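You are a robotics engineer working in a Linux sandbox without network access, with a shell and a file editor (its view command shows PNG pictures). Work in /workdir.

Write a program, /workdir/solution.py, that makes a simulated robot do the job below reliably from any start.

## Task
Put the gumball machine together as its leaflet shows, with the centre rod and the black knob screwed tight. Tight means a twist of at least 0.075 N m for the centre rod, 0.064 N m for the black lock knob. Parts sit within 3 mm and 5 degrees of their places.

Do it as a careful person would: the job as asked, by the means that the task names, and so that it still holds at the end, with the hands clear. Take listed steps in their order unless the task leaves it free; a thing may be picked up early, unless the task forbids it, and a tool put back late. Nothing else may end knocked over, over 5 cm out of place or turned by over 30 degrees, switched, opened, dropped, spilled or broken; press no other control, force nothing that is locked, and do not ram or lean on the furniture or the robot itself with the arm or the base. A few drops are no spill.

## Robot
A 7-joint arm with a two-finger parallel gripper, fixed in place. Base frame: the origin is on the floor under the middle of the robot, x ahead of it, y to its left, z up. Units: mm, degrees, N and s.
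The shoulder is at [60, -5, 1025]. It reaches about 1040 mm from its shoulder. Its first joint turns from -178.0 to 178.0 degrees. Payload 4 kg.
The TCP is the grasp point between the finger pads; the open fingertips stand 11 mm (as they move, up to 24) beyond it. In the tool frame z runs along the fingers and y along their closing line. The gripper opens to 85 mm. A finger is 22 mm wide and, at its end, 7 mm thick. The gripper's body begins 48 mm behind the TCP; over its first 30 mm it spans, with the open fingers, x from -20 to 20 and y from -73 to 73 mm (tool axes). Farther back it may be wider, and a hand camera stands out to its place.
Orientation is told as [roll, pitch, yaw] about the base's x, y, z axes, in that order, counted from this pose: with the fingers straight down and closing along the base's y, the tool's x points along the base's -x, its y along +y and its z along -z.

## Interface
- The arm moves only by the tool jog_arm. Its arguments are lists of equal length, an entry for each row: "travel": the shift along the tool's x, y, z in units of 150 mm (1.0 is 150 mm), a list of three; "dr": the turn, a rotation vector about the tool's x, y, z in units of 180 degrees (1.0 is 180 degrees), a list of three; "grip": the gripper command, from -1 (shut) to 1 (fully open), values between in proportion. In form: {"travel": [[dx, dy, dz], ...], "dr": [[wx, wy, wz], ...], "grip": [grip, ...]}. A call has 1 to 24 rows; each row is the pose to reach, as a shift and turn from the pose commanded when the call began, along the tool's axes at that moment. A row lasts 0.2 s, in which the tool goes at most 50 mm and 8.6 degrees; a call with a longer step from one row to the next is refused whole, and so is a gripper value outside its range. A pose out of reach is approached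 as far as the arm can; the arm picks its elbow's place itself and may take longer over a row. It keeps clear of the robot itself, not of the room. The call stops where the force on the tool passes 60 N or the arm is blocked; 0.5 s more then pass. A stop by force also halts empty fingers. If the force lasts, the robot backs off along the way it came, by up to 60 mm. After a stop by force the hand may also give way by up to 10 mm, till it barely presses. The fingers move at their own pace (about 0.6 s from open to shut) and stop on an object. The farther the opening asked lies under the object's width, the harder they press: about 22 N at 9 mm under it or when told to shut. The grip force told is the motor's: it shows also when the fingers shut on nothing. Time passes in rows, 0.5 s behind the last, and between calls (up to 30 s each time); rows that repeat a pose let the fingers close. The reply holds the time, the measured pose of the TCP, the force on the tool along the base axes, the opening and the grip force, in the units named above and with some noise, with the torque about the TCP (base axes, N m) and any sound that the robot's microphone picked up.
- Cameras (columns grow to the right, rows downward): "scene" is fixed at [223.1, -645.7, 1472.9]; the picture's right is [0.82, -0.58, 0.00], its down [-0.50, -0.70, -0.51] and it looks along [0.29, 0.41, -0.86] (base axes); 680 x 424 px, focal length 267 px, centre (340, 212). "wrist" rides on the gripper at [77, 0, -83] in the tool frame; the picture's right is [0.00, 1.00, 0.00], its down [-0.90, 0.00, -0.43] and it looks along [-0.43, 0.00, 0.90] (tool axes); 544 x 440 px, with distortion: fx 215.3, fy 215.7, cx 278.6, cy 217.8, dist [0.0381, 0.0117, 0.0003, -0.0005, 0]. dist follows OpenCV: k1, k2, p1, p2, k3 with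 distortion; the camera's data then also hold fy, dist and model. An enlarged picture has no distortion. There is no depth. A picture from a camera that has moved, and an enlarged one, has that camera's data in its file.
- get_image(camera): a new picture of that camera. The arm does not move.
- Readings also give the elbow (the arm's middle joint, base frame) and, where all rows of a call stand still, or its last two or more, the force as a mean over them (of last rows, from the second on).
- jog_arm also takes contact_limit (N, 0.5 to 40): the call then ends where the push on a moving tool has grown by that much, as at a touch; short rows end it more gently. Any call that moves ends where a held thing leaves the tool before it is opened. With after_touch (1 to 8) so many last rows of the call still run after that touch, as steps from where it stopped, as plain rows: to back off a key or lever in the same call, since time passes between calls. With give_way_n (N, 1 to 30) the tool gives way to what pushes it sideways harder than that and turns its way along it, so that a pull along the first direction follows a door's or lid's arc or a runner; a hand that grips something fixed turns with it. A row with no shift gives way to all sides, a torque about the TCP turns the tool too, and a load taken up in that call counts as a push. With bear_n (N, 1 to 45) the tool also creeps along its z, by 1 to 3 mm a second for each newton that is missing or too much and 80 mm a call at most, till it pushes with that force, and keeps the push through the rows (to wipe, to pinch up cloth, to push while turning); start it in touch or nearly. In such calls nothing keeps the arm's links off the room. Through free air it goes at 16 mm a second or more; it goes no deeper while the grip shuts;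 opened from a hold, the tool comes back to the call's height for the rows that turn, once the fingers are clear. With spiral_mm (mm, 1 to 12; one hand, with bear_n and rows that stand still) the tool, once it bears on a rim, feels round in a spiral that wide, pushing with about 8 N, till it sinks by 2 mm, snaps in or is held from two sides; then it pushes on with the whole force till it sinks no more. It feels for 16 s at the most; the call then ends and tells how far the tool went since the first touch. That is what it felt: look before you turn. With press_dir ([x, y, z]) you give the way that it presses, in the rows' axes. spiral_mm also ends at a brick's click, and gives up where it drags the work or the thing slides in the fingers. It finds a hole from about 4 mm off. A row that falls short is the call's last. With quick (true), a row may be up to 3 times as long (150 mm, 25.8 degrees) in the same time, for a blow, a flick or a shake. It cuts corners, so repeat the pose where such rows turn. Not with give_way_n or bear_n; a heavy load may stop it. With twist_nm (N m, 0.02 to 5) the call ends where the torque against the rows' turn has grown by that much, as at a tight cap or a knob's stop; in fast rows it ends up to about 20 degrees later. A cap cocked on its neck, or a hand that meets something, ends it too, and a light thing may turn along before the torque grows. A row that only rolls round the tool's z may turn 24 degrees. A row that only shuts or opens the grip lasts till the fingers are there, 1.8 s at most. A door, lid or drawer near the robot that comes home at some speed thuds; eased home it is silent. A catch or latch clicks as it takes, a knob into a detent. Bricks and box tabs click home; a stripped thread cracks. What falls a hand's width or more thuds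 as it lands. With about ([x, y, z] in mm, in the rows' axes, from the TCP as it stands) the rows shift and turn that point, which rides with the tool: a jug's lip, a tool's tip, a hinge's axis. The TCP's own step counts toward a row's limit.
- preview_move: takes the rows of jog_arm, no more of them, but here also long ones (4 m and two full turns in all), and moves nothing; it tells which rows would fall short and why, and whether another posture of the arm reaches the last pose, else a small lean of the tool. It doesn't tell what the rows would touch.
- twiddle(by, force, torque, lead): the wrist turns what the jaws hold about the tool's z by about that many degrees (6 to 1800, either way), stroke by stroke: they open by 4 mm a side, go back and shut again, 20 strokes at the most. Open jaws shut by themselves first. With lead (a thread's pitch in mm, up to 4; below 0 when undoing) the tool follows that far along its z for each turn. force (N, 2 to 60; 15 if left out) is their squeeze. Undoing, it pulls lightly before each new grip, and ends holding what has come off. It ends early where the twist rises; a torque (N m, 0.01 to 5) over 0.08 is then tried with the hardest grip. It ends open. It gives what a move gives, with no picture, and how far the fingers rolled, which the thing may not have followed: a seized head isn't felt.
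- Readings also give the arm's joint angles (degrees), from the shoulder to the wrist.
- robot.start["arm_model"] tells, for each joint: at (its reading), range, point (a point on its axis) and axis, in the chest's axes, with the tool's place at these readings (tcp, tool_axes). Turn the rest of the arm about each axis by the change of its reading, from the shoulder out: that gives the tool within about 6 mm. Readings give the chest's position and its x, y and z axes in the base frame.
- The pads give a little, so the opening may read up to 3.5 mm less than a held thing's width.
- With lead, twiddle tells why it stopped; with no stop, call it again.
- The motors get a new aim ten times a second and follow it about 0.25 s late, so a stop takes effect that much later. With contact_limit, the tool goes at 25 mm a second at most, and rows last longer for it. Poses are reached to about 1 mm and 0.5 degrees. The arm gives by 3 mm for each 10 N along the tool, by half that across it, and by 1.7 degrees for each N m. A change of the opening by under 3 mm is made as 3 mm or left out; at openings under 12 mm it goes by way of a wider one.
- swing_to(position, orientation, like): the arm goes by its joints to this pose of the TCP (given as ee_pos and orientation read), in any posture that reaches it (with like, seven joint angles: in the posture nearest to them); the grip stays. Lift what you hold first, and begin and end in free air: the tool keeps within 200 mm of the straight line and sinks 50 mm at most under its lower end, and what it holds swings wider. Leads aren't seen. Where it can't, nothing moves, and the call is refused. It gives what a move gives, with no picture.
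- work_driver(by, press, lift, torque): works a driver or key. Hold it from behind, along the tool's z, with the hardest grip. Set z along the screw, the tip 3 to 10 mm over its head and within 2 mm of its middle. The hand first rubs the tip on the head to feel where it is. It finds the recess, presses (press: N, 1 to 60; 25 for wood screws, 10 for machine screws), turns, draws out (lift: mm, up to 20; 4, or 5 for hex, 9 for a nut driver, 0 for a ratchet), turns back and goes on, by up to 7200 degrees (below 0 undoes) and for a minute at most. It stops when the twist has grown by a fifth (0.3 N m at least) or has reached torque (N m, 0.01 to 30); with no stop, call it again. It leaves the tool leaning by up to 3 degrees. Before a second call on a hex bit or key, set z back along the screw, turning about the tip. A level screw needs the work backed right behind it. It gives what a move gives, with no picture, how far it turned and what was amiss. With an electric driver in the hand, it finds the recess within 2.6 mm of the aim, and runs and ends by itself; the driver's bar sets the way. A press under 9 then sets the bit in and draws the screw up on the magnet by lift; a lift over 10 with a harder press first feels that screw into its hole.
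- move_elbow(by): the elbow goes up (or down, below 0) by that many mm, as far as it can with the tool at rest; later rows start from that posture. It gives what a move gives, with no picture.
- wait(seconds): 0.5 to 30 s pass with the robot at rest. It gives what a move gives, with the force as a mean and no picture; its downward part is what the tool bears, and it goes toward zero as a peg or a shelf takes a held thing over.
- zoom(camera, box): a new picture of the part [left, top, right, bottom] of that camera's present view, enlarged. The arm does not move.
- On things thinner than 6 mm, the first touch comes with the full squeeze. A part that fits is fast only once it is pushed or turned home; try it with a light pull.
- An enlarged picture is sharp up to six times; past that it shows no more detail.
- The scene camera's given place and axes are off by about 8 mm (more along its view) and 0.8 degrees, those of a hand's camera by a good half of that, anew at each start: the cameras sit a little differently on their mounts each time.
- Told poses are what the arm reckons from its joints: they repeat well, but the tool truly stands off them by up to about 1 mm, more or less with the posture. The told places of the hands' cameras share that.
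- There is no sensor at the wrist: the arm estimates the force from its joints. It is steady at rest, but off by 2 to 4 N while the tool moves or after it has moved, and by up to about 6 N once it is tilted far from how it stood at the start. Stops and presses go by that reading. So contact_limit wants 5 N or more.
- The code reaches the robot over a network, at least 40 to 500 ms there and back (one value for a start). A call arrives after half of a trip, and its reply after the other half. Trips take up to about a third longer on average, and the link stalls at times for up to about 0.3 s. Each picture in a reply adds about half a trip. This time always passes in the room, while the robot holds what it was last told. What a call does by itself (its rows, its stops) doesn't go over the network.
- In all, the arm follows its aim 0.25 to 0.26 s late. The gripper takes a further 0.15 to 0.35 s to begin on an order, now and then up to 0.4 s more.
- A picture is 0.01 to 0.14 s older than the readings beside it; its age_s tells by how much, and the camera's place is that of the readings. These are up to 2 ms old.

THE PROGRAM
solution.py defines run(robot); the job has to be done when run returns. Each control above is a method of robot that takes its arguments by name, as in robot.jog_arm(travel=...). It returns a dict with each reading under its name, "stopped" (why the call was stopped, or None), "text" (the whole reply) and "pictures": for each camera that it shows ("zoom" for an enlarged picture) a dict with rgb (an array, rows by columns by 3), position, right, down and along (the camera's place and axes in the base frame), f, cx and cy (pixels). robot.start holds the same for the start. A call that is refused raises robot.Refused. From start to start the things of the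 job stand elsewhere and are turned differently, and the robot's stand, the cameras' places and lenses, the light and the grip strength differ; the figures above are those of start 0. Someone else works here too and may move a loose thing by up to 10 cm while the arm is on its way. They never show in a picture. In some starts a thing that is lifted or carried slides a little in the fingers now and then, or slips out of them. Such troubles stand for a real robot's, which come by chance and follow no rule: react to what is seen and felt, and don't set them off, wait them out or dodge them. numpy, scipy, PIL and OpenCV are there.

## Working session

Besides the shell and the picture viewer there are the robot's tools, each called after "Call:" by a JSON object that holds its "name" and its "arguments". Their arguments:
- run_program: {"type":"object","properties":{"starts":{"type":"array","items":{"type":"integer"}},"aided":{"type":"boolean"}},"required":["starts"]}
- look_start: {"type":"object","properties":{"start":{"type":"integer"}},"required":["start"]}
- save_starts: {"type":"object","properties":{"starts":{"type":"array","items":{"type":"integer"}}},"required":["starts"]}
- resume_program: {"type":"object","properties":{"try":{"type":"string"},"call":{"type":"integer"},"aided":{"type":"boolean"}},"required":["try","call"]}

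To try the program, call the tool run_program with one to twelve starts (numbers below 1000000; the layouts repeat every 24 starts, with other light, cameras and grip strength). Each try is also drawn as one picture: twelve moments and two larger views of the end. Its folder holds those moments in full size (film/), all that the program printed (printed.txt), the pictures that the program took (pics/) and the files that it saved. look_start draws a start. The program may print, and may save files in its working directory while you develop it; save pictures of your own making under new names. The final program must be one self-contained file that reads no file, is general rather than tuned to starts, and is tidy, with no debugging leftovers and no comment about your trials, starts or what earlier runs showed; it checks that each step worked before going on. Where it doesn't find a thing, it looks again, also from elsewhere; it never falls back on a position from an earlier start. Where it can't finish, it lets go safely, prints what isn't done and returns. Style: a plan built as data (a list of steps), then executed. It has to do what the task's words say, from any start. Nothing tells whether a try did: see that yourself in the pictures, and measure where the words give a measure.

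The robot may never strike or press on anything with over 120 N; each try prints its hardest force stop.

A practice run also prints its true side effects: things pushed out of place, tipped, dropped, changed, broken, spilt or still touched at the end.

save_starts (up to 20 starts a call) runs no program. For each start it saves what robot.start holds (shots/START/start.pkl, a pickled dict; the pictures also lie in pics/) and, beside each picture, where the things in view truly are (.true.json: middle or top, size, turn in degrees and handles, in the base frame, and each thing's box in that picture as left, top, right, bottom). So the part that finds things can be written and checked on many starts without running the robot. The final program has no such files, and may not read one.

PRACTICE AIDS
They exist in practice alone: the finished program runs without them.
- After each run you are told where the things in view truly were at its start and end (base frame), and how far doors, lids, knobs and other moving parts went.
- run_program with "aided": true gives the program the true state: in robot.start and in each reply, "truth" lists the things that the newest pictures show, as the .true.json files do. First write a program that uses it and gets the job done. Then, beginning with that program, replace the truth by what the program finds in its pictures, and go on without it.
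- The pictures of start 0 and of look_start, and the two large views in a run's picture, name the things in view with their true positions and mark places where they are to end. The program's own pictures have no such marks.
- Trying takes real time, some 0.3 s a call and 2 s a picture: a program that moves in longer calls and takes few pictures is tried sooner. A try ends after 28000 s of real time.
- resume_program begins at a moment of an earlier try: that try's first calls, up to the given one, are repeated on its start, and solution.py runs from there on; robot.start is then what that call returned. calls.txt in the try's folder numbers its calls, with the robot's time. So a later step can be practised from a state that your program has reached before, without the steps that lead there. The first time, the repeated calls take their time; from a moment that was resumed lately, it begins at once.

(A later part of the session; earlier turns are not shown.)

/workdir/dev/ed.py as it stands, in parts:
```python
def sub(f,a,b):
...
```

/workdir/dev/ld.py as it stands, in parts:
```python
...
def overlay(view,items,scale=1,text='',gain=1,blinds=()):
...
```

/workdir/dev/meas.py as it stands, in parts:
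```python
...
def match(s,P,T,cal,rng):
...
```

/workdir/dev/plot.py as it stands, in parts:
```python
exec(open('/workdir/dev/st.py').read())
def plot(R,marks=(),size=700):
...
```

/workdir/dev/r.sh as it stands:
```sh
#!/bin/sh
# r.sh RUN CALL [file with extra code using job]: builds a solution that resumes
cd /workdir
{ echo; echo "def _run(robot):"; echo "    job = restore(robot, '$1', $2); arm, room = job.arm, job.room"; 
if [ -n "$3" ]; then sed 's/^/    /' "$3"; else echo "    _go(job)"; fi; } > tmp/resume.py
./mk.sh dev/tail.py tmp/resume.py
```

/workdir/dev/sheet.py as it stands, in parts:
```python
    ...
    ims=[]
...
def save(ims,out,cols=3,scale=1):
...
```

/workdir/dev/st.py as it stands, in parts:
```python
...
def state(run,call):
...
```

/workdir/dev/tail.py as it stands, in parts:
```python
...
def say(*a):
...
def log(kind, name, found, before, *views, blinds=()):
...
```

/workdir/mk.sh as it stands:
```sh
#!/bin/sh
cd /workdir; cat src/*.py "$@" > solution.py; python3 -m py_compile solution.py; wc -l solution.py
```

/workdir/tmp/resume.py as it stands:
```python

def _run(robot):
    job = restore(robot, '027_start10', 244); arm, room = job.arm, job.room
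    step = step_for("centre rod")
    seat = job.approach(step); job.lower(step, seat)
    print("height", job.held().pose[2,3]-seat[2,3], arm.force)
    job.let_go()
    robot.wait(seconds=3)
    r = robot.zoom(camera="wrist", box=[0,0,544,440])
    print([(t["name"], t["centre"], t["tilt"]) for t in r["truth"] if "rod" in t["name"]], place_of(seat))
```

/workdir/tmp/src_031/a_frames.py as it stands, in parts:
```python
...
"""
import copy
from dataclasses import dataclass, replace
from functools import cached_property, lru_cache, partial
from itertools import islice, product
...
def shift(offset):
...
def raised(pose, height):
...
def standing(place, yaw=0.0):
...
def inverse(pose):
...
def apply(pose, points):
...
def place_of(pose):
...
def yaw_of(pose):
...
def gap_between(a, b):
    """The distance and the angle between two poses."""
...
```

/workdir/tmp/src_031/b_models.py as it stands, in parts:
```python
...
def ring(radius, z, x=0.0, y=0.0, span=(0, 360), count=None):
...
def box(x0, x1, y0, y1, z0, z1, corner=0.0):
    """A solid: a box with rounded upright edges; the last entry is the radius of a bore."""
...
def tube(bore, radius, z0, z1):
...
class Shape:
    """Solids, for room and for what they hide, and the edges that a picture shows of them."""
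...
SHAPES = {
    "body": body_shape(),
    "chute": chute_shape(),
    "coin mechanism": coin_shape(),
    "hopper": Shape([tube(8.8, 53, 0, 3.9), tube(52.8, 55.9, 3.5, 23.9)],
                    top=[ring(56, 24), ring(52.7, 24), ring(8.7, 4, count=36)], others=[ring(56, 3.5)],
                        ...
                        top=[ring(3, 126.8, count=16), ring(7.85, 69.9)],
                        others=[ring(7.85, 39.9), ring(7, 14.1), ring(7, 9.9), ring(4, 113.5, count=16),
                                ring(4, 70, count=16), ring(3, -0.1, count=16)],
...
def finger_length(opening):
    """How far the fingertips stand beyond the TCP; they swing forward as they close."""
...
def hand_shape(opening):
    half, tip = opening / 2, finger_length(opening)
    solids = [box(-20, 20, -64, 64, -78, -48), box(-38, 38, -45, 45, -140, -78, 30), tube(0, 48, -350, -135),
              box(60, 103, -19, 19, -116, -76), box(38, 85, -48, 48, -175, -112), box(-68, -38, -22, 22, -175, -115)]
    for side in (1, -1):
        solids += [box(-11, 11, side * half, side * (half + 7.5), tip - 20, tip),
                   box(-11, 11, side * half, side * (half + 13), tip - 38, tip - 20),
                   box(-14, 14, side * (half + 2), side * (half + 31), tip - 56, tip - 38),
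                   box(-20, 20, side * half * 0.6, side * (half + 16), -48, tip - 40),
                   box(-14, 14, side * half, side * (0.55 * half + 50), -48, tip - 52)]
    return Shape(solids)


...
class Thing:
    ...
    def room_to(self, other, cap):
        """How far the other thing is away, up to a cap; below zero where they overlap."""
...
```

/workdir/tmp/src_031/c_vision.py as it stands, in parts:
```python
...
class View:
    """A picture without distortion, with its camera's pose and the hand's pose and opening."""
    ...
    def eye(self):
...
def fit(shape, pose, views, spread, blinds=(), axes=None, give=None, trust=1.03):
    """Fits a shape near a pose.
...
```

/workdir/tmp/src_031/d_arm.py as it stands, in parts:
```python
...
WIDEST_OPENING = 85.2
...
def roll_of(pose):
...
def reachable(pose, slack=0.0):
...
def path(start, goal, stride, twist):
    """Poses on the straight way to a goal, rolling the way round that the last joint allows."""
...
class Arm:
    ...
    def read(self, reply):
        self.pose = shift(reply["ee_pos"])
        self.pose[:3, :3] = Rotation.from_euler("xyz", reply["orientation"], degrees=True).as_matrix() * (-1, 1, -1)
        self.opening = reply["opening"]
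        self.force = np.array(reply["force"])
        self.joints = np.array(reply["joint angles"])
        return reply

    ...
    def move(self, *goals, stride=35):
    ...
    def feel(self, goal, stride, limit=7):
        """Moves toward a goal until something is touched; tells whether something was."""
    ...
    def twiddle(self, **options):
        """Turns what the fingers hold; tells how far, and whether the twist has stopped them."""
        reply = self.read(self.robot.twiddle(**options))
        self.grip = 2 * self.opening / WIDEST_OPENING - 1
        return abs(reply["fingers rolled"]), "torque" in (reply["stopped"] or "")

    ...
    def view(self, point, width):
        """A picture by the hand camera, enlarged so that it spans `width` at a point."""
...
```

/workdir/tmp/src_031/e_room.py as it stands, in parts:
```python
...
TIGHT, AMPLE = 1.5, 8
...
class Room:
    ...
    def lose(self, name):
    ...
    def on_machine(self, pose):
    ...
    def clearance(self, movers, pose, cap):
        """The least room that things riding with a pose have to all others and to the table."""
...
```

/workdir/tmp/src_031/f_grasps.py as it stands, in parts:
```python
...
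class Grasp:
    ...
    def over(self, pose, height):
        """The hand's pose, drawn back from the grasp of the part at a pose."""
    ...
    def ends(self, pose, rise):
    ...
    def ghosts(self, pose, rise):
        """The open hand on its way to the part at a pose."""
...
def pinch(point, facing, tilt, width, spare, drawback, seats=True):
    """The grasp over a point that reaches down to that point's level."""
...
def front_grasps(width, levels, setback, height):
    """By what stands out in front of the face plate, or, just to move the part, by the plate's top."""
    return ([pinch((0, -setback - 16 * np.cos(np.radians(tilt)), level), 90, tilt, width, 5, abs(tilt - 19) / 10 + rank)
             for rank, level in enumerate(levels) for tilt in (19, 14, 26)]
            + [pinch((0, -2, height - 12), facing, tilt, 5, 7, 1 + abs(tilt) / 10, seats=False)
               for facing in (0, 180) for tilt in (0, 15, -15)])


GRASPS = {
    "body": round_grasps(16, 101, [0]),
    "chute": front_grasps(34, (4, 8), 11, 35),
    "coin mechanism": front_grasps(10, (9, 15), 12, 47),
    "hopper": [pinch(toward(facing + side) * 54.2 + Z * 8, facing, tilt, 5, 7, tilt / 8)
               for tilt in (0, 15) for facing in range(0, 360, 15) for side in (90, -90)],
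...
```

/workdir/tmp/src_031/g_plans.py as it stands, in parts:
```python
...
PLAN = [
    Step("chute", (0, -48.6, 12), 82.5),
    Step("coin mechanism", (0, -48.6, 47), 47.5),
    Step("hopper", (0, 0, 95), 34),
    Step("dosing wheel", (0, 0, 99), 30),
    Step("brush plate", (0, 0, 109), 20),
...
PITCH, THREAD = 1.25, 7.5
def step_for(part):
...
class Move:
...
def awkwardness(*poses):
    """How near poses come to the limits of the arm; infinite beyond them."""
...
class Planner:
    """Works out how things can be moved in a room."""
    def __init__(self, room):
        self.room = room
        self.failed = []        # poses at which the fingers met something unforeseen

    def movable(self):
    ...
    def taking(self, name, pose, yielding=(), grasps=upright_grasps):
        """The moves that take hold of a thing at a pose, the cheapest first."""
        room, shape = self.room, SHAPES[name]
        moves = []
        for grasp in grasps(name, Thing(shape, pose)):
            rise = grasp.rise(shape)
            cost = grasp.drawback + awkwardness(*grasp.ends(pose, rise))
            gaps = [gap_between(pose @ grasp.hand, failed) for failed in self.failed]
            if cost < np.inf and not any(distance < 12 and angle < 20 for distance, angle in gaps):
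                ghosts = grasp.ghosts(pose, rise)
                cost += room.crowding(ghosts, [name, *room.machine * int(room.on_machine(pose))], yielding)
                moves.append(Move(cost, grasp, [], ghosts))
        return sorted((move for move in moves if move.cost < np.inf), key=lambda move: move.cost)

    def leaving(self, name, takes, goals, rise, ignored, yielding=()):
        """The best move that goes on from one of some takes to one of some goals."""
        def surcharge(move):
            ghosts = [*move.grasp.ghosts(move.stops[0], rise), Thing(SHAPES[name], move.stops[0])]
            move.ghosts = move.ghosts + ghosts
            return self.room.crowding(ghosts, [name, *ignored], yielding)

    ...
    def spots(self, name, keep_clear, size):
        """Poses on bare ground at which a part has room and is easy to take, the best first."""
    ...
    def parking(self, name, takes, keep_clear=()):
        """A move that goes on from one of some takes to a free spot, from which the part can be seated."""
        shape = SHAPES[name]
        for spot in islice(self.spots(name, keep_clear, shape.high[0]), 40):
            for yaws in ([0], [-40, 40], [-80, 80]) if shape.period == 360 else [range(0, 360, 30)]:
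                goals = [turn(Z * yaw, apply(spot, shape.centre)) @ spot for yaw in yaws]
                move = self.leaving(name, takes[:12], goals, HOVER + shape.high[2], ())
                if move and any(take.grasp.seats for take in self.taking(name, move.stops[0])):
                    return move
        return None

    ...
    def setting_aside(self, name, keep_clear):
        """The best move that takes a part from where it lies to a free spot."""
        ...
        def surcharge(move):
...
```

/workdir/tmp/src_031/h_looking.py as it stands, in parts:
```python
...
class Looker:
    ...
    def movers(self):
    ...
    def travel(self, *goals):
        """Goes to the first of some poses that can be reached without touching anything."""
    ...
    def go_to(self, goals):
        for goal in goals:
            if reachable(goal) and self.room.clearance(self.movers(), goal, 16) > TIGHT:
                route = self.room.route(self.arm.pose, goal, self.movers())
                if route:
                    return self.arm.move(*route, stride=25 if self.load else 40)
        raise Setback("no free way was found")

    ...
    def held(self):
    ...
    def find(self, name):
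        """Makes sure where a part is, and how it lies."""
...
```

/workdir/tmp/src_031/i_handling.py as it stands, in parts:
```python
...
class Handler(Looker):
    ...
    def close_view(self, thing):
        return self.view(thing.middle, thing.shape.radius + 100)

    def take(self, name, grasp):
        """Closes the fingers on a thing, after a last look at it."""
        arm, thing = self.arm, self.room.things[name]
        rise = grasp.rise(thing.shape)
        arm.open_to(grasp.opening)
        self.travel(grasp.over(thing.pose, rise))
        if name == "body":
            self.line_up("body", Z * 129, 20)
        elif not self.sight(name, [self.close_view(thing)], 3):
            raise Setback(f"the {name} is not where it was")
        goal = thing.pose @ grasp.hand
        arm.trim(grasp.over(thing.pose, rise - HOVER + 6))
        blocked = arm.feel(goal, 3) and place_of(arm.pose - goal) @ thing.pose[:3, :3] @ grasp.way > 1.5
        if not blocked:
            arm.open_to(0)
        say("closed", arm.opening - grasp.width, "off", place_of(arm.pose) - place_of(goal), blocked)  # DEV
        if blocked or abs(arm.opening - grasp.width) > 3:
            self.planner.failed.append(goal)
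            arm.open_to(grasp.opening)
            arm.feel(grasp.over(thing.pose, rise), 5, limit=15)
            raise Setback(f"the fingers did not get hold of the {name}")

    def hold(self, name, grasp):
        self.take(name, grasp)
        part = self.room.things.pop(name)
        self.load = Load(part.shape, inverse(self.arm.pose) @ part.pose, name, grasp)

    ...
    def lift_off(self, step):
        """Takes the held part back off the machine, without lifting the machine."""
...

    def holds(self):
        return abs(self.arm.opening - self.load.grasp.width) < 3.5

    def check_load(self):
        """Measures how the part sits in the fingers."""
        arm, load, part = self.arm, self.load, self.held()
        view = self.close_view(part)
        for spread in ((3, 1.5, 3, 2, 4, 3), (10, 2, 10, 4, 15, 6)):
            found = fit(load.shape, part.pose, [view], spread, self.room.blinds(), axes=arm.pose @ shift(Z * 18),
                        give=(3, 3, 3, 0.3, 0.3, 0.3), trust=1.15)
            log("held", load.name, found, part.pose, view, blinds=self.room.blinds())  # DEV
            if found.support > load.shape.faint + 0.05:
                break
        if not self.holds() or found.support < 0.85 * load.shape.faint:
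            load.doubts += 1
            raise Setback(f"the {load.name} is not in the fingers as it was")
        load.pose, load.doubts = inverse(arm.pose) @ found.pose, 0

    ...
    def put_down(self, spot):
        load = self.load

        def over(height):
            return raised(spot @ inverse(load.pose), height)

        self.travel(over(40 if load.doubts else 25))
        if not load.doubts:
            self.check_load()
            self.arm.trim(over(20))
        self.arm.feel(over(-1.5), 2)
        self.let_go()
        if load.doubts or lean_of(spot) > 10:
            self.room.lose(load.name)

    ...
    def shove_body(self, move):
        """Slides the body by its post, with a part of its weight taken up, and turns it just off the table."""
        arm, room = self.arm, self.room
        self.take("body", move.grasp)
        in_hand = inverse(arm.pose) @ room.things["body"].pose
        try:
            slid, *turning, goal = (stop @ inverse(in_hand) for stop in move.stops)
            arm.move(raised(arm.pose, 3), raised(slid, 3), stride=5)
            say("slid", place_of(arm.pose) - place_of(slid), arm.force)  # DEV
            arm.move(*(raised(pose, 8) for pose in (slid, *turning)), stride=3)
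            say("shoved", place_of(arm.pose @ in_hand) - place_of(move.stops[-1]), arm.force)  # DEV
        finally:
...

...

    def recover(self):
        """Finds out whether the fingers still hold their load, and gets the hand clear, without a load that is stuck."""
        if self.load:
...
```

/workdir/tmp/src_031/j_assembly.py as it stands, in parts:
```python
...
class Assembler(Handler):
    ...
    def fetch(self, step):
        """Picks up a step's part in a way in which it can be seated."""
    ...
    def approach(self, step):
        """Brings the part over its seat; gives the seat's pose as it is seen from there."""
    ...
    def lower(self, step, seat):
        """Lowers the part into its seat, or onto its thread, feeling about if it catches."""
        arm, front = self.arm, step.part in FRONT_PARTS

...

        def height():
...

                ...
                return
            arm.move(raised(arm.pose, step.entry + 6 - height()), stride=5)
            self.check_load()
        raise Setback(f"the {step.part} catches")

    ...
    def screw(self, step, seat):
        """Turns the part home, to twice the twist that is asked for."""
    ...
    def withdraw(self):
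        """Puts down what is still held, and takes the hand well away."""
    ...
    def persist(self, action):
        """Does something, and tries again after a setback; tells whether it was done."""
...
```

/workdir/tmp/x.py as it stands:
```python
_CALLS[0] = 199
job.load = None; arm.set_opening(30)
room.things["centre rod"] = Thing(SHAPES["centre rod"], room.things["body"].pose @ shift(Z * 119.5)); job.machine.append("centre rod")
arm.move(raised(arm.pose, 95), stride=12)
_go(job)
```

```bash
cd /workdir; cat dev/ld.py; cat dev/st.py; cat dev/ed.py; cat > tmp/slides.py <<'E'
import re,glob,numpy as np
for r in sorted(glob.glob('runs/02[2-7]_*')+glob.glob('runs/032_*')):
    try: lines=open(r+'/log.txt').read().split('\n')
    except: continue
    for l in lines:
        m=re.match(r'\[(\d+)\] held (.{4,5}) sup (\S+) seen (\S+) d \[(.*?)\] rot \[(.*?)\]',l)
        if m:
            d=np.array(m[5].split(),float); q=np.array(m[6].split(),float)
            if np.linalg.norm(d)>2.6 or np.linalg.norm(q[:2])>2.5: print(r[5:],m[1],m[2],m[3],d,q)
E
python3 tmp/slides.py
```

```text
import glob,sys,pickle,time
sys.path.insert(0,'/workdir/dev')
exec(''.join(open(f).read() for f in sorted(glob.glob('/workdir/src/*.py'))))
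from sheet import save
np.set_printoptions(suppress=True,precision=2,linewidth=170)
MOUNT0=np.eye(4); MOUNT0[:3,3]=[77,0,-83]; MOUNT0[:3,:3]=np.array([[0,1,0],[-0.9026,0,-0.4305],[-0.4305,0,0.9026]]).T
def oldview(s,mount=MOUNT0,told=False):
    T=np.eye(4);T[:3,:3]=s['R'];T[:3,3]=s['p']
    if told:
        C=np.eye(4);C[:3,:3]=np.array([s['right'],s['down'],s['along']]).T;C[:3,3]=s['position'];T=C@inverse(MOUNT0)
    return View(s,T@mount,T,85)
def overlay(view,items,scale=1,text='',gain=1,blinds=()):
    im=cv2.resize(view.rgb,None,fx=scale,fy=scale,interpolation=cv2.INTER_CUBIC)
    if gain!=1: im=np.clip((im-np.median(im))*gain+110,0,255).astype(np.uint8)
    for shape,pose in items:
        for u in view.project(edges_in_view(shape,pose,view,blinds)[0][:,:3]):
            cv2.circle(im,tuple((((u+.5)*scale-.5)*16).astype(int)),12,(0,255,255),-1,cv2.LINE_AA,4)
    cv2.putText(im,text,(4,16),0,.55,(255,255,0),2); return im
import json
def truth(n):
    T={}
    for f in glob.glob(f'/workdir/shots/{n}/pics/*true.json'):
        for t in json.load(open(f))['things']: T.setdefault(t['name'].split()[-1],t)
    return T
def loadviews(run,final=True):
    D=pickle.load(open(glob.glob(f'/workdir/runs/{run}/views.pkl')[0],'rb')); out=[]
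    for d in D['views']:
        v=View(d['picture'],d['tool']@(D['mount'] if final else d['mount']),d['tool'],d['opening']); v.joints=d['joints']; v.note=d.get('note',''); out.append(v)
    return out,D
exec(open('/workdir/dev/ld.py').read())
def state(run,call):
    s=pickle.load(open(f'/workdir/runs/{run}/log.pkl','rb'))['states'][call]
    R=Room(); R.table,R.machine,R.ground,R.bare=s['table'],s['machine'],s.get('ground',R.ground),s.get('bare',R.bare)
    R.things={k:Thing(SHAPES[k],p) for k,p in s['things'].items()}
    load=s['load'] and Load(SHAPES[s['load'][0]],s['load'][1],s['load'][0],GRASPS[s['load'][0]][s['load'][2]] if isinstance(s['load'][2], int) else Grasp(**s['load'][2]))
    return R,load,s
def sub(f,a,b):
    f='/workdir/src/'+[x for x in __import__('os').listdir('/workdir/src') if x.startswith(f)][0] if len(f)==1 else f
    s=open(f).read(); assert s.count(a)==1,(f,s.count(a),a); open(f,'w').write(s.replace(a,b,1))
def between(f,a,b,new):
    f='/workdir/src/'+[x for x in __import__('os').listdir('/workdir/src') if x.startswith(f)][0] if len(f)==1 else f
    s=open(f).read(); i=s.index(a); j=s.index(b,i) if b else len(s); open(f,'w').write(s[:i]+new+s[j:])
025_start3 55 chute 0.55 [ 1.7  0.  -2.4] [-0.4  0.  -0.6]
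025_start4 156 dosin 0.74 [-0.3  1.  -6.2] [ 0.5  0.1 -0.1]
025_start5 235 centr 0.58 [-1.1  0.9 -2.4] [-0.3 -0.5 -0. ]
025_start8 270 centr 0.42 [-1.1  2.2 -2.6] [-3.5 -1.7  1.8]
025_start8 291 centr 0.53 [ 3.7 -0.2  0.4] [-0.4 -7.6 -1. ]
026_start11 241 centr 0.52 [-1.   1.1 -2.4] [-0.6 -0.5  0. ]
026_start7 270 centr 0.60 [-0.6  1.6 -2.5] [-0.6 -0.3  0. ]
026_start9 80 chute 0.67 [-0.7  1.5 -0.4] [4.2 0.5 0.1]
026_start9 427 knob 0.19 [ 0.1 -0.2 -0.1] [ 2.9 -1.4 -0.2]
026_start9 427 knob 0.55 [ -0.2   1.2 -12.1] [ 0.2 -2.7  0.5]
027_start12 243 brush 0.70 [-0.1 -0.  -6.4] [ 0.1  0.2 -0.4]
027_start13 94 coin  0.65 [ 0.3 -0.3 -0.8] [2.6 2.6 0.2]
027_start14 118 chute 0.57 [ 0.1 -1.  -2.7] [0.1 0.1 0.1]
027_start14 207 coin  0.59 [ 0.1 -0.3 -0.8] [ 2.5 -0.3 -0.2]
032_start33 94 chute 0.62 [ 0.5 -0.3 -1. ] [2.6 2.4 0.1]
032_start33 308 centr 0.43 [-1.1  1.6 -2.9] [-0.7 -0.4  4.2]
032_start33 326 centr 0.50 [-0.1  0.2 -3. ] [-0.9 -0.8  1.5]
032_start33 346 centr 0.34 [ 2.7 -5.7 -3.7] [-5.8 -2.1  1.1]
032_start39 165 dosin 0.72 [-0.1  0.1 -5.5] [1.4 0.3 0.1]
032_start39 277 globe 0.40 [-0.2  0.7 -2.8] [ 0.2 -0.2 -0. ]
032_start39 333 knob 0.63 [0.1 0.3 0.2] [-1.7 -2.  -2.6]
032_start41 137 hoppe 0.53 [-0.3  0.6 -3.2] [-0.4  0.5  0.8]
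```

```bash
cd /workdir; cat > tmp/rodset.py <<'E'
exec(open('/workdir/dev/show.py').read().split("if __name__")[0])
import os
out=[]
for r in sorted(glob.glob('runs/02[5-7]_*')+glob.glob('runs/032_*')):
    if not os.path.exists(r+'/log.pkl'): continue
    L=pickle.load(open(r+'/log.pkl','rb'))['log']
    h=[e for e in L if e['name']=='centre rod' and e['kind']=='held']
    if h: out.append((r[5:],h[:12], [e for e in L if e['name']=='centre rod' and e['kind']=='sight' and e['call']<h[0]['call']][-3:]))
pickle.dump(out,open('tmp/rodset.pkl','wb'))
E
python3 tmp/rodset.py; cat > tmp/rodv.py <<'E'
exec(open('/workdir/dev/ld.py').read())
S=pickle.load(open('tmp/rodset.pkl','rb'))
def V(e):
    K=e['lens']; return View(dict(rgb=cv2.imdecode(e['png'],1),f=K[0,0],fy=K[1,1],cx=K[0,2]+.5,cy=K[1,2]+.5),e['camera'],e['tool'],e['opening'])
E
cat tmp/rodv.py > tmp/x.py; cat >> tmp/x.py <<'E'
ims=[]
for r,h,s in S:
    p=inverse(h[0]['tool'])@h[0]['before']; print(r,place_of(p), apply(p,Z*100)-place_of(p), h[0]['opening'])
for r,h,s in [S[i] for i in (1,3,5,7,13,14)]:
    e=h[0]; v=V(e); v.rgb=(255*(v.rgb/255)**.55).astype(np.uint8)
    im=overlay(v,[(SHAPES['centre rod'],e['before'])],scale=3,text=r)
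    ims.append(im[380:,3*272-160:3*272+160])
save(ims,'tmp/a.png',6)
E
rm -f tmp/a.png; python3 tmp/x.py
```

```text
025_start1 [ 0.28 -0.82 82.79] [  -0.05    0.07 -100.  ] 15.7
025_start3 [ 0.54  0.62 82.55] [  -0.17   -0.43 -100.  ] 15.9
025_start4 [ 0.    0.47 83.6 ] [  -0.07   -0.45 -100.  ] 15.9
025_start5 [-0.3  -0.63 82.92] [   0.2     0.24 -100.  ] 16.0
025_start8 [-0.18  0.31 83.51] [  -0.18    0.05 -100.  ] 16.0
026_start11 [ 0.78 -0.18 83.1 ] [  -0.16    0.02 -100.  ] 16.0
026_start6 [ 0.14  0.08 83.85] [   0.02   -0.07 -100.  ] 15.9
026_start7 [ 0.33  0.06 83.61] [  -0.29    0.06 -100.  ] 15.6
026_start9 [-0.8   0.57 83.1 ] [   0.09   -0.21 -100.  ] 16.0
027_start10 [ 0.12  0.07 82.75] [  -0.01    0.05 -100.  ] 16.0
027_start12 [-0.65 -0.21 82.99] [   0.28   -0.05 -100.  ] 16.1
027_start13 [ 0.08  0.06 83.46] [  -0.05    0.33 -100.  ] 16.1
027_start14 [-0.3  0.1 83.5] [  -0.17    0.33 -100.  ] 16.1
032_start28 [ 0.27 -0.29 82.91] [   0.12    0.24 -100.  ] 15.9
032_start32 [-0.08 -0.21 83.69] [  -0.11    0.03 -100.  ] 16.1
032_start33 [-0.63  0.63 83.37] [   0.04    0.01 -100.  ] 16.0
032_start39 [ 0.15  0.72 83.32] [   0.13   -0.43 -100.  ] 15.6
032_start41 [-1.33  0.54 83.2 ] [   0.51   -0.56 -100.  ] 16.0
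032_start42 [ 0.07 -0.22 82.61] [  -0.14   -0.2  -100.  ] 15.2
032_start43 [-0.77 -0.78 83.19] [   0.35    0.34 -100.  ] 16.0
```

View /workdir/tmp/a.png

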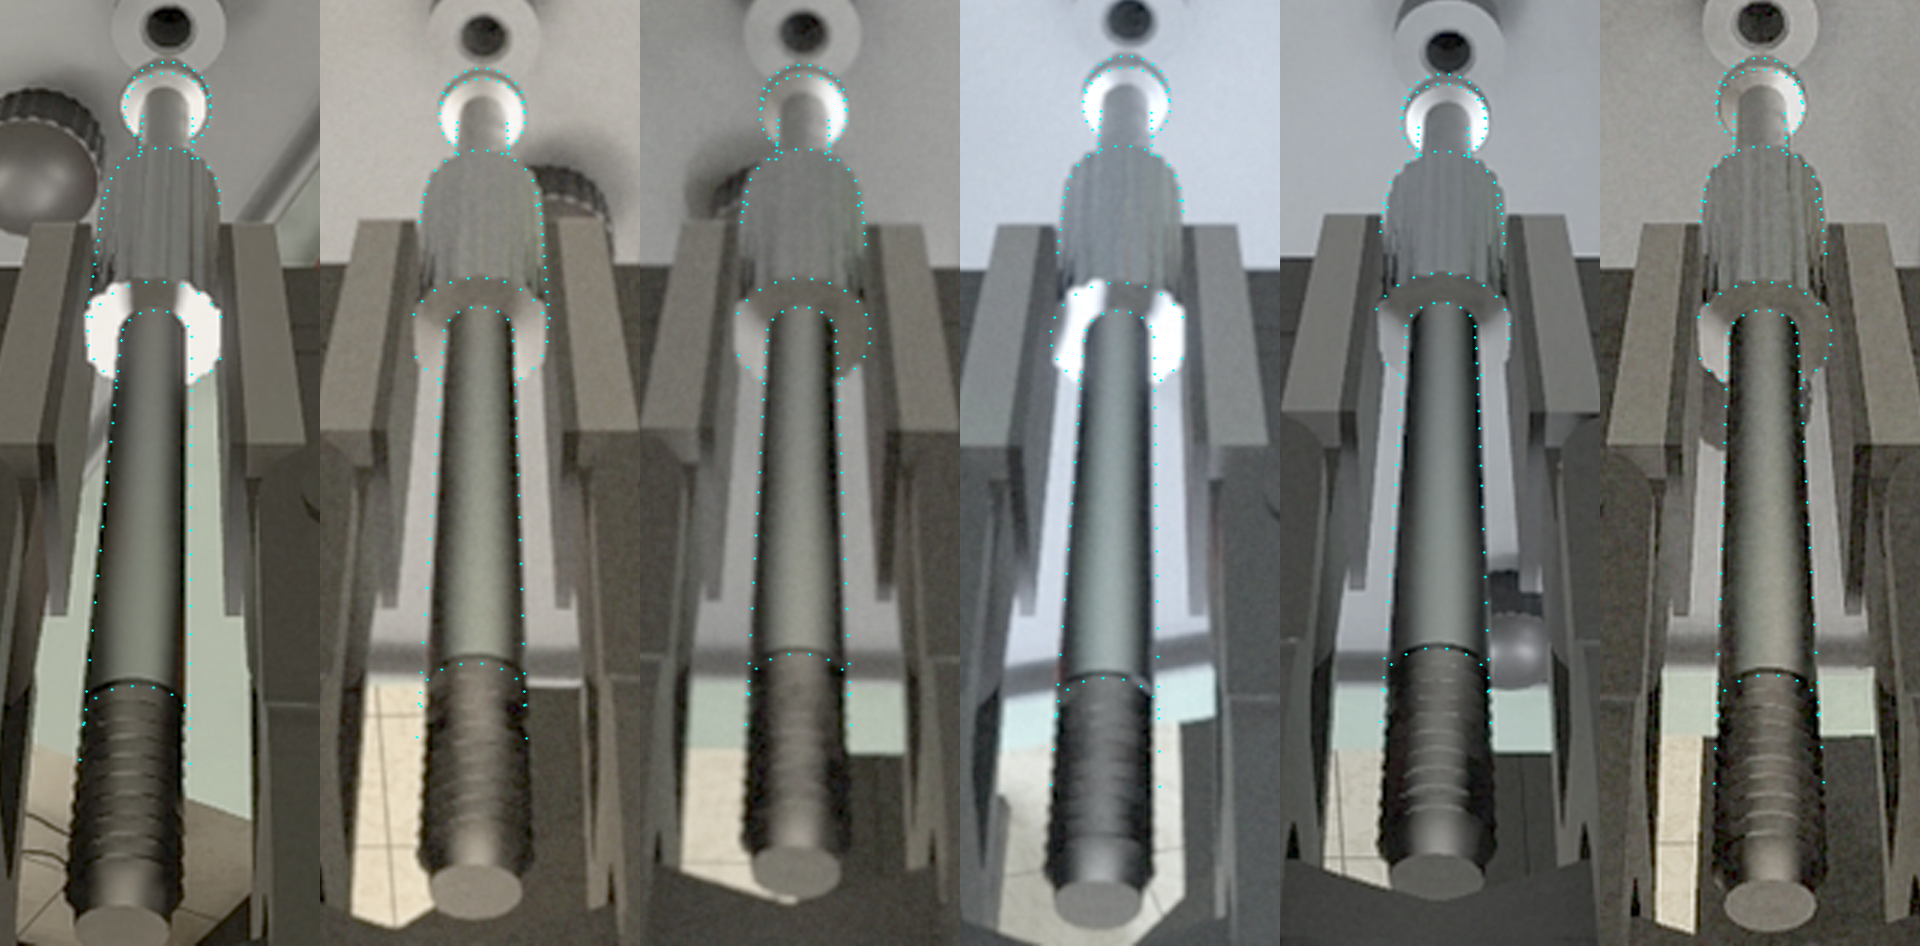

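```bash
cd /workdir; cat tmp/rodv.py > tmp/x.py; cat >> tmp/x.py <<'E'
@lru_cache(maxsize=None)
def hand_shape2(opening):
    half, tip = opening / 2, finger_length(opening)
    solids = [box(-20, 20, -64, 64, -78, -58), box(-38, 38, -45, 45, -140, -78, 30), tube(0, 48, -350, -135)]
    for side in (1, -1):
        solids += [box(-11, 11, side * half, side * (half + 7.5), tip - 20, tip),
                   box(-11, 11, side * half, side * (half + 13), tip - 38, tip - 20),
                   box(-14, 14, side * (half + 2), side * (half + 31), tip - 56, tip - 38),
                   box(-20, 20, side * half * 0.6, side * (half + 16), -48, tip - 40),
                   box(-14, 14, side * half, side * (0.55 * half + 50), -48, tip - 52)]
    return Shape(solids)
def rod(zt=126.8,rt=3,zth=113.5,r=4,rk=7.85,rp=8.15,nt=16):
    return Shape([tube(0, 3.8, 0, 125), tube(0, 6.9, 10, 14), tube(0, 7.7, 40, 69.8)],
                        top=[ring(rt, zt, count=nt), ring(rk, 69.9)],
                        others=[ring(rk, 39.9), ring(7, 14.1), ring(7, 9.9), ring(r, zth, count=16),
                                ring(r, 70, count=16), ring(3, -0.1, count=16)],
                        pillars=[(r, 72, 123), (rp, 41, 69), (r, 15, 38), (r, 2, 9)], faint=0.26, sure=0.3)
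def test(tag,shape,give=(3,3,3,.3,.3,.3),spread=(3,1.5,3,2,4,3)):
    out=[];seq=None
    for r,h,s in S:
        pose=inverse(h[0]['tool'])@h[0]['before']; p0=pose; row=[]
        for e in h[:(10 if 'start33' in r else 3)]:
            f=fit(shape,e['tool']@pose,[V(e)],spread,axes=e['tool']@shift(Z*18),give=give,trust=1.15)
            pose=inverse(e['tool'])@f.pose; row.append([*(place_of(pose)-place_of(p0)),f.support])
        if 'start33' in r: seq=np.array(row)
        if 'start8' not in r: out.append(row[:3])
    out=np.array(out); print(tag,'mean',out.mean(0).ravel(),'\n   sd',out.std(0).ravel(),'\n   33:',seq[:,0],seq[:,2])
if __name__=='__main__':
    test('old',rod())
    hand_shape=hand_shape2
    test('palm',rod())
    test('113',rod(zth=113.0,r=3.9,rp=7.95))
    test('113 stiff',rod(zth=113.0,r=3.9,rp=7.95),give=(1,1,3,.05,.3,.01),spread=(2,1,4,0,3,0))
E
python3 tmp/x.py
```

```text
old mean [-0.4   0.1   1.4   0.56 -0.46  0.1   1.54  0.47 -0.27  0.05  1.68  0.49] 
   sd [0.38 0.43 0.63 0.03 0.44 0.39 1.06 0.04 0.42 0.37 1.15 0.05] 
   33: [-0.33 -1.36 -1.16  3.13  1.75  3.32  5.9   6.73  7.7  18.76] [ 2.02  4.93  5.71  8.16  8.96  7.96  6.52  7.65  8.57 10.95]
palm mean [0.17 0.07 0.15 0.55 0.12 0.1  0.16 0.45 0.27 0.05 0.34 0.48] 
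   sd [0.44 0.42 0.54 0.04 0.5  0.38 0.7  0.04 0.47 0.34 0.61 0.05] 
   33: [ 0.29  0.2   0.64  2.4   2.5   3.7   5.52  6.46  6.99 15.93] [ 0.51  0.35  0.69  4.2   5.41  5.27  4.84  5.21  5.85 10.65]
113 mean [ 0.28  0.06 -0.35  0.55  0.26  0.08 -0.51  0.46  0.4   0.03 -0.27  0.48] 
   sd [0.36 0.41 0.41 0.03 0.36 0.38 0.53 0.04 0.36 0.34 0.79 0.04] 
   33: [ 0.32  0.14  0.1   2.43  2.54  3.89  5.89  6.97  8.   16.13] [ 0.19  0.23  2.02  3.93  5.14  5.3   4.98  5.8   6.58 11.13]
113 stiff mean [ 0.3  -0.11 -0.44  0.54  0.24 -0.02 -0.43  0.46  0.44 -0.01 -0.31  0.48] 
   sd [0.38 0.33 0.68 0.04 0.38 0.29 0.78 0.04 0.39 0.27 0.72 0.04] 
   33: [0.3  0.16 1.04 2.3  2.47 3.57 5.33 5.63 6.41 6.61] [ 0.39  0.39  0.26  3.77  4.85  4.41  4.29  4.9   5.21 -0.21]
```

```bash
cd /workdir; grep state runs/032_start40/log.txt | head -4; cat dev/plot.py; cat > tmp/x.py <<'E'
exec(open('/workdir/dev/st.py').read())
R,load,s=state('032_start40',45); P=Planner(R)
n='chute'; pose=R.things[n].pose
t=P.taking(n,pose); print(len(t),[(round(m.cost,1),m.grasp.width,m.grasp.seats,round(roll_of(pose@m.grasp.hand))) for m in t])
for g in GRASPS[n]:
    rise=g.rise(SHAPES[n]); print(g.width, round(awkwardness(*g.ends(pose,rise)),1), round(roll_of(pose@g.hand)), [(k,round(min(gh.room_to(th,8) for gh in g.ghosts(pose,rise)),1)) for k,th in R.things.items() if k!=n and min(gh.room_to(th,8) for gh in g.ghosts(pose,rise))<8])
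sp=list(P.spots(n,(),30)); print(len(sp),[place_of(x).round() for x in sp])
print(P.parking(n,t))
R,load,s=state('032_start40',95); P=Planner(R)
m=P.parking(n,[Move(0.0, replace(load.grasp, hand=inverse(load.pose)), [], [])])
goal=raised(m.stops[0]@inverse(load.pose),25); movers=[Thing(hand_shape(4),np.eye(4)),load]
print(reachable(goal),roll_of(goal),R.clearance(movers,goal,16))
E
python3 tmp/x.py; sed -n 92,97p runs/032_start40/calls.txt | cut -c1-200
```

```text
[45] state station_body
[45] state assemble
[94] state recover
[95] state assemble
exec(open('/workdir/dev/st.py').read())
def plot(R,marks=(),size=700):
    c=R.things['body'].middle
    im=np.full((size,size,3),255,np.uint8)
    px=lambda p:(int(size/2-(p[1]-c[1])*.8),int(size/2-(p[0]-c[0])*.8))
    for p in R.ground[R.bare>0]: cv2.circle(im,px(p),1,(190,230,190),-1)
    for k,t in R.things.items():
        for p in t.points: cv2.circle(im,px(p),0,(0,0,0),-1)
        cv2.putText(im,k[:6],px(t.middle),0,.4,(0,0,255),1)
    for p in marks: cv2.circle(im,px(p),2,(255,0,0),-1)
    cv2.line(im,px(c),px(c+unit((SHOULDER-c)*(1,1,0))*300),(200,200,0),1)
    return im
if __name__=='__main__' and len(sys.argv)>1:
    ims=[]
    for a in sys.argv[1:]:
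        run,_,c=a.partition(':')
        S=pickle.load(open(f'/workdir/runs/{run}/log.pkl','rb'))['states']
        ims.append(plot(state(run,int(c) if c else list(S)[0])[0]))
    save(ims,'tmp/a.png',2)
0 []
34 inf -170 [('first tray', np.float64(0.2)), ('leaflet', np.float64(6.0))]
34 inf -169 [('first tray', np.float64(0.1))]
34 inf -170 [('first tray', np.float64(0.5)), ('leaflet', np.float64(-10.4))]
34 inf -170 [('first tray', np.float64(1.3)), ('leaflet', np.float64(7.1))]
34 inf -169 [('first tray', np.float64(0.9))]
34 inf -170 [('first tray', np.float64(2.2)), ('leaflet', np.float64(-8.9))]
5 inf 102 []
5 inf 108 []
5 inf 97 []
5 inf -78 []
5 inf -83 []
5 inf -72 []
35 [array([ 448., -369.,  744.]), array([ 430., -357.,  744.]), array([ 239., -469.,  740.]), array([ 466., -369.,  744.]), array([ 220., -463.,  740.]), array([ 188., -679.,  744.]), array([ 593., -362.,  744.]), array([ 418., -345.,  744.]), array([ 394., -321.,  744.]), array([ 275., -517.,  740.]), array([ 251., -481.,  740.]), array([ 176., -691.,  744.]), array([ 207., -679.,  744.]), array([ 454., -388.,  744.]), array([ 176., -667.,  744.]), array([ 406., -333.,  744.]), array([ 581., -350.,  744.]), array([ 239., -451.,  740.]), array([ 484., -363.,  744.]), array([ 263., -499.,  740.]), array([ 225., -685.,  744.]), array([ 287., -529.,  740.]), array([ 164., -704.,  744.]), array([ 243., -691.,  744.]), array([ 194., -697.,  744.]), array([ 170., -649.,  744.]), array([ 164., -680.,  744.]), array([ 146., -704.,  744.]), array([ 262., -703.,  744.]), array([ 213., -697.,  744.]), array([ 386., -443.,  740.]), array([ 231., -703.,  744.]), array([ 145., -722.,  744.]), array([ 406., -309.,  744.]), array([ 182., -709.,  744.])]
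None
True -98.66893400496537 1.1433549532312453
92 153.1 s jog_arm
93 155.1 s jog_arm
94 155.2 s zoom
95 156.5 s jog_arm
96 157.6 s jog_arm
97 158.7 s jog_arm
```

View /workdir/runs/032_start40/film.png

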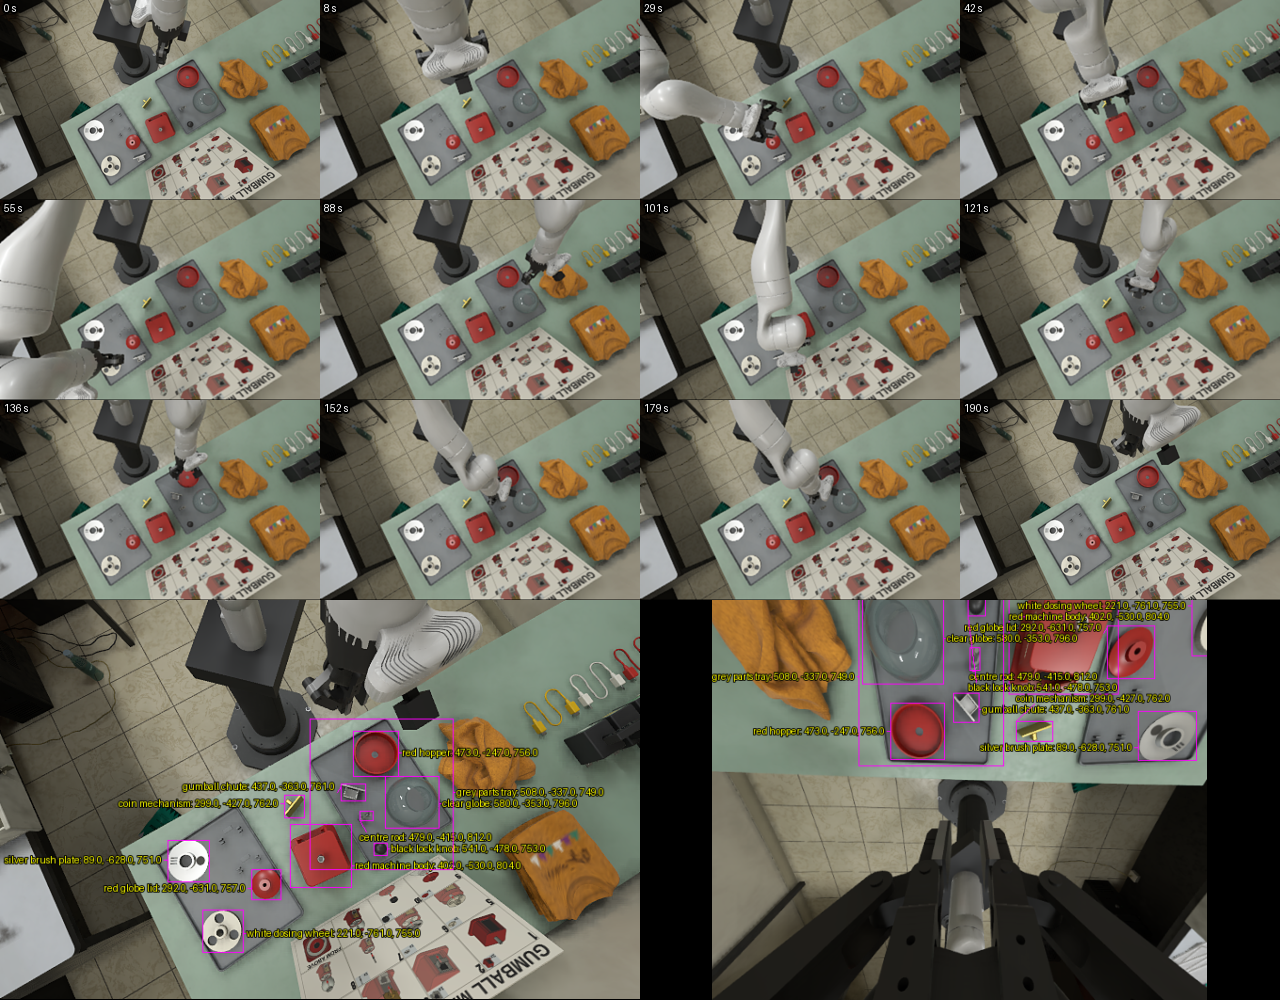

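```bash
cd /workdir; grep -h "slid\|shoved" runs/02[5-9]_*/log.txt runs/03*/log.txt | head -8; grep -h "closed" runs/032_start4[123]/log.txt | awk '{print $3}' | tr '\n' ' '; cat > tmp/e.py <<'E'
exec(open('/workdir/dev/ed.py').read())
sub('b',"solids = [box(-20, 20, -64, 64, -78, -48),","solids = [box(-20, 20, -64, 64, -78, -58),")
sub('b',"""                   box(-20, 20, side * half * 0.6, side * (half + 16), -48, tip - 40),
""","""                   box(-20, 20, side * half * 0.6, side * (half + 16), -48, tip - 40),
                   box(-20, 20, side * 8, side * 64, -60, -48),
""")
sub('b',"ring(4, 113.5, count=16)","ring(4, 113.3, count=16)")
sub('f','''    """By what stands out in front of the face plate, or, just to move the part, by the plate's top."""''',
 '''    """By what stands out in front of the face plate, or, just to move the part, by the plate's top or ends."""''')
sub('f',"""               for facing in (0, 180) for tilt in (0, 15, -15)])""","""               for facing in (0, 180) for tilt in (0, 15, -15)]
            + [pinch((0, -2, height - 16), facing, tilt, 60, 6, 2 + tilt / 10, seats=False)
               for facing in (90, 270) for tilt in (0, 15, 25)])""")
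sub('g',"""        self.failed = []        # poses at which the fingers met something unforeseen
""","""        self.failed = []        # poses of the hand at which taking or leaving something has gone wrong

    @contextmanager
    def trying(self, pose):
        self.failed.append(pose)
        yield
        self.failed.pop()

    def has_failed(self, pose):
        return any(distance < 12 and angle < 20 for distance, angle in map(partial(gap_between, pose), self.failed))
""")
sub('a',"import copy\n","import copy\nfrom contextlib import contextmanager\n")
sub('g',"""            gaps = [gap_between(pose @ grasp.hand, failed) for failed in self.failed]
            if cost < np.inf and not any(distance < 12 and angle < 20 for distance, angle in gaps):
""","""            if cost < np.inf and not self.has_failed(pose @ grasp.hand):
""")
sub('g',"""        def surcharge(move):
            ghosts = [*move.grasp.ghosts""","""        def surcharge(move):
            if self.has_failed(move.stops[0] @ move.grasp.hand):
                return np.inf
            ghosts = [*move.grasp.ghosts""")
sub('g',"""        for spot in islice(self.spots(name, keep_clear, shape.high[0]), 40):
""","""        for limit, spot in product((3.5, np.inf), islice(self.spots(name, keep_clear, shape.high[0]), 40 * bool(takes))):
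""")
sub('g',"""                if move and any(take.grasp.seats for take in self.taking(name, move.stops[0])):
""","""                if move and move.cost < takes[0].cost + limit and any(
                        take.grasp.seats and take.cost < limit for take in self.taking(name, move.stops[0])):
""")
sub('h',"self.room.clearance(self.movers(), goal, 16) > TIGHT:","self.room.clearance(self.movers(), goal, 16) > 0:")
sub('i',"""            self.planner.failed.append(goal)
""","")
sub('i',"""        self.take(name, grasp)
        part = self.room.things.pop(name)
""","""        with self.planner.trying(self.room.things[name].pose @ grasp.hand):
            self.take(name, grasp)
        part = self.room.things.pop(name)
""")
sub('i',"""        self.take("body", move.grasp)
""","""        with self.planner.trying(room.things["body"].pose @ move.grasp.hand):
            self.take("body", move.grasp)
""")
sub('i',"""        self.travel(over(40 if load.doubts else 25))
""","""        with self.planner.trying(over(0)):
            self.travel(over(40 if load.doubts else 25))
""")
sub('i',"""        return abs(self.arm.opening - self.load.grasp.width) < 3.5
""","""        return self.arm.opening > 1.5
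""")
sub('i',"return self.view(thing.middle, thing.shape.radius + 100)","return self.view(thing.middle, 1.25 * thing.shape.radius + 93)")
sub('i',"(10, 2, 10, 4, 15, 6)","(10, 2, 15, 4, 15, 6)")
sub('j',"""            arm.move(raised(arm.pose, step.entry + 6 - height()), stride=5)
""","""            lowest = arm.pose
            if arm.feel(raised(lowest, step.entry + 6 - height()), 2, limit=10):
                say("SHOW held back", arm.force)  # DEV
                return arm.move(lowest, stride=2)
""")
sub('j','''"""Lowers the part into its seat, or onto its thread, feeling about if it catches."""''','''"""Lowers the part into its seat, or until its thread holds it, feeling about if it catches."""''')
E
python3 tmp/e.py; grep -n "holds()" src/*.py
```

```text
[45] slid [ 1.5 -2.6  1.1] [ 4.6 -5.2 -4.5]
[46] shoved [-1.8  4.1  3.6] [ -0.3   0.4 -14.9]
[46] slid [ 1.1 -1.1  0.9] [ 2.7 -6.2 -5.1]
[49] shoved [-2.1  1.5  2.9] [ -0.3  -1.9 -14.1]
[49] slid [ 0.3  3.3 -0. ] [-1.4  6.8 -1.5]
[51] shoved [-1.5 -4.8 10.7] [ -0.7   0.3 -13.5]
[45] slid [-0.4 -1.8  0.1] [ 2.1 -6.2 -5.3]
[47] shoved [ 0.8  2.1 10.5] [  0.5  -3.1 -13.3]
0.1 0.0 1.0 -0.6 -0.4 0.0 0.0 -1.2 0.4 0.0 0.0 0.9 -0.6 -0.4 -0.8 0.1 -0.8 0.4 0.0 0.0 0.0 10.4 -1.0 0.1 1.1 0.5 -0.3 0.0 0.0 -1.2 0.3 src/i_handling.py:53:            if self.holds():
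src/i_handling.py:74:        if not self.holds() or found.support < 0.85 * load.shape.faint:
src/i_handling.py:160:            if not self.holds():
```

```bash
cd /workdir; cat > tmp/e.py <<'E'
exec(open('/workdir/dev/ed.py').read())
sub('d',"""        self.opening = reply["opening"]
""","""        self.opening = reply["opening"]
        self.holds = reply["opening"] > 1.5 and reply["gripper_force"] > 3
""")
sub('d',"        self.grip = 2 * self.opening / WIDEST_OPENING - 1\n","        self.grip = -1.0 if self.holds else 2 * self.opening / WIDEST_OPENING - 1\n")
sub('i',"""    def holds(self):
        return self.arm.opening > 1.5

""","")
sub('i',"            if self.holds():\n","            if arm.holds:\n")
sub('i',"        if not self.holds() or found","        if not arm.holds or found")
sub('i',"""            if not self.holds():
                self.room.lost[self.load.name] = self.held().middle
                self.load = None
""","""            if not self.arm.holds:
                self.write_off()
""")
sub('i',"""    def recover(self):
""","""    def write_off(self):
        \"\"\"Notes that the load has left the fingers; over the machine it may well stand in its place.\"\"\"
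        room, name, part = self.room, self.load.name, self.held()
        room.things[name], self.load = part, None
        if room.on_machine(part.pose):
            step = step_for(name)
            seat = apply(room.things["body"].pose, step.seat) + Z * THREAD * bool(step.twist)
            part.pose = standing(seat, yaw_of(part.pose))
        else:
            room.lose(name)

    def recover(self):
""")
E
python3 tmp/e.py; grep -n "state" runs/032_start33/log.txt | sed -n 8,30p | tr '\n' ' '; grep -h "gripper_force\|grip force" -r runs/032_start42/*.txt | head -3; cat > tmp/x.py <<'E'
exec(open('/workdir/dev/st.py').read())
for run,call,n in (('032_start40',45,'chute'),('032_start33',45,'chute')):
    R,load,s=state(run,call); P=Planner(R); t=time.time()
    m=P.setting_aside(n,()); print(m.cost,m.grasp.width,place_of(m.stops[0]),yaw_of(m.stops[0]),time.time()-t,[round(x.cost,1) for x in P.taking(n,m.stops[0]) if x.grasp.seats])
E
python3 tmp/x.py
```

```text
64:[179] state assemble 73:[204] state approach 80:[223] state assemble 87:[238] state approach 94:[257] state assemble 101:[272] state approach 108:[291] state assemble 115:[304] state approach 135:[346] state recover 136:[347] state assemble 170:[526] state recover 171:[526] state assemble 206:[724] state recover 207:[724] state assemble 6.5580458413816025 60 [ 421.28 -361.61  744.18] -174.02445780119155 0.25438666343688965 [np.float64(0.4), np.float64(0.7), np.float64(1.0), np.float64(1.3), np.float64(1.7), np.float64(2.0)]Traceback (most recent call last):
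  File "/workdir/tmp/x.py", line 3, in <module>
    R,load,s=state(run,call); P=Planner(R); t=time.time()
             ~~~~~^^^^^^^^^^
  File "<string>", line 3, in state
KeyError: 45
```

```bash
cd /workdir; cat > tmp/snip.py <<'E'
def probe(step):
    seat = job.approach(step); job.lower(step, seat)
    lowest = arm.pose
    say("SHOW pull", arm.feel(raised(lowest, 9), 2, limit=10), place_of(arm.pose - lowest), arm.force, arm.holds)
    arm.move(lowest, stride=2); job.check_load()
    job.screw(step, seat); say("SHOW after screw", arm.holds, arm.opening)
    job.lift_off(step); say("SHOW after lift_off", arm.holds, arm.opening, arm.grip, arm.force)
    job.persist(partial(job.assemble, step))
probe(PLAN[5])
for step in PLAN[6:8]: job.persist(partial(job.assemble, step))
job.find("knob"); job.fetch(PLAN[8]); probe(PLAN[8])
job.withdraw()
E
dev/r.sh 032_start33 304 tmp/snip.py
```

```text
2249 solution.py
```

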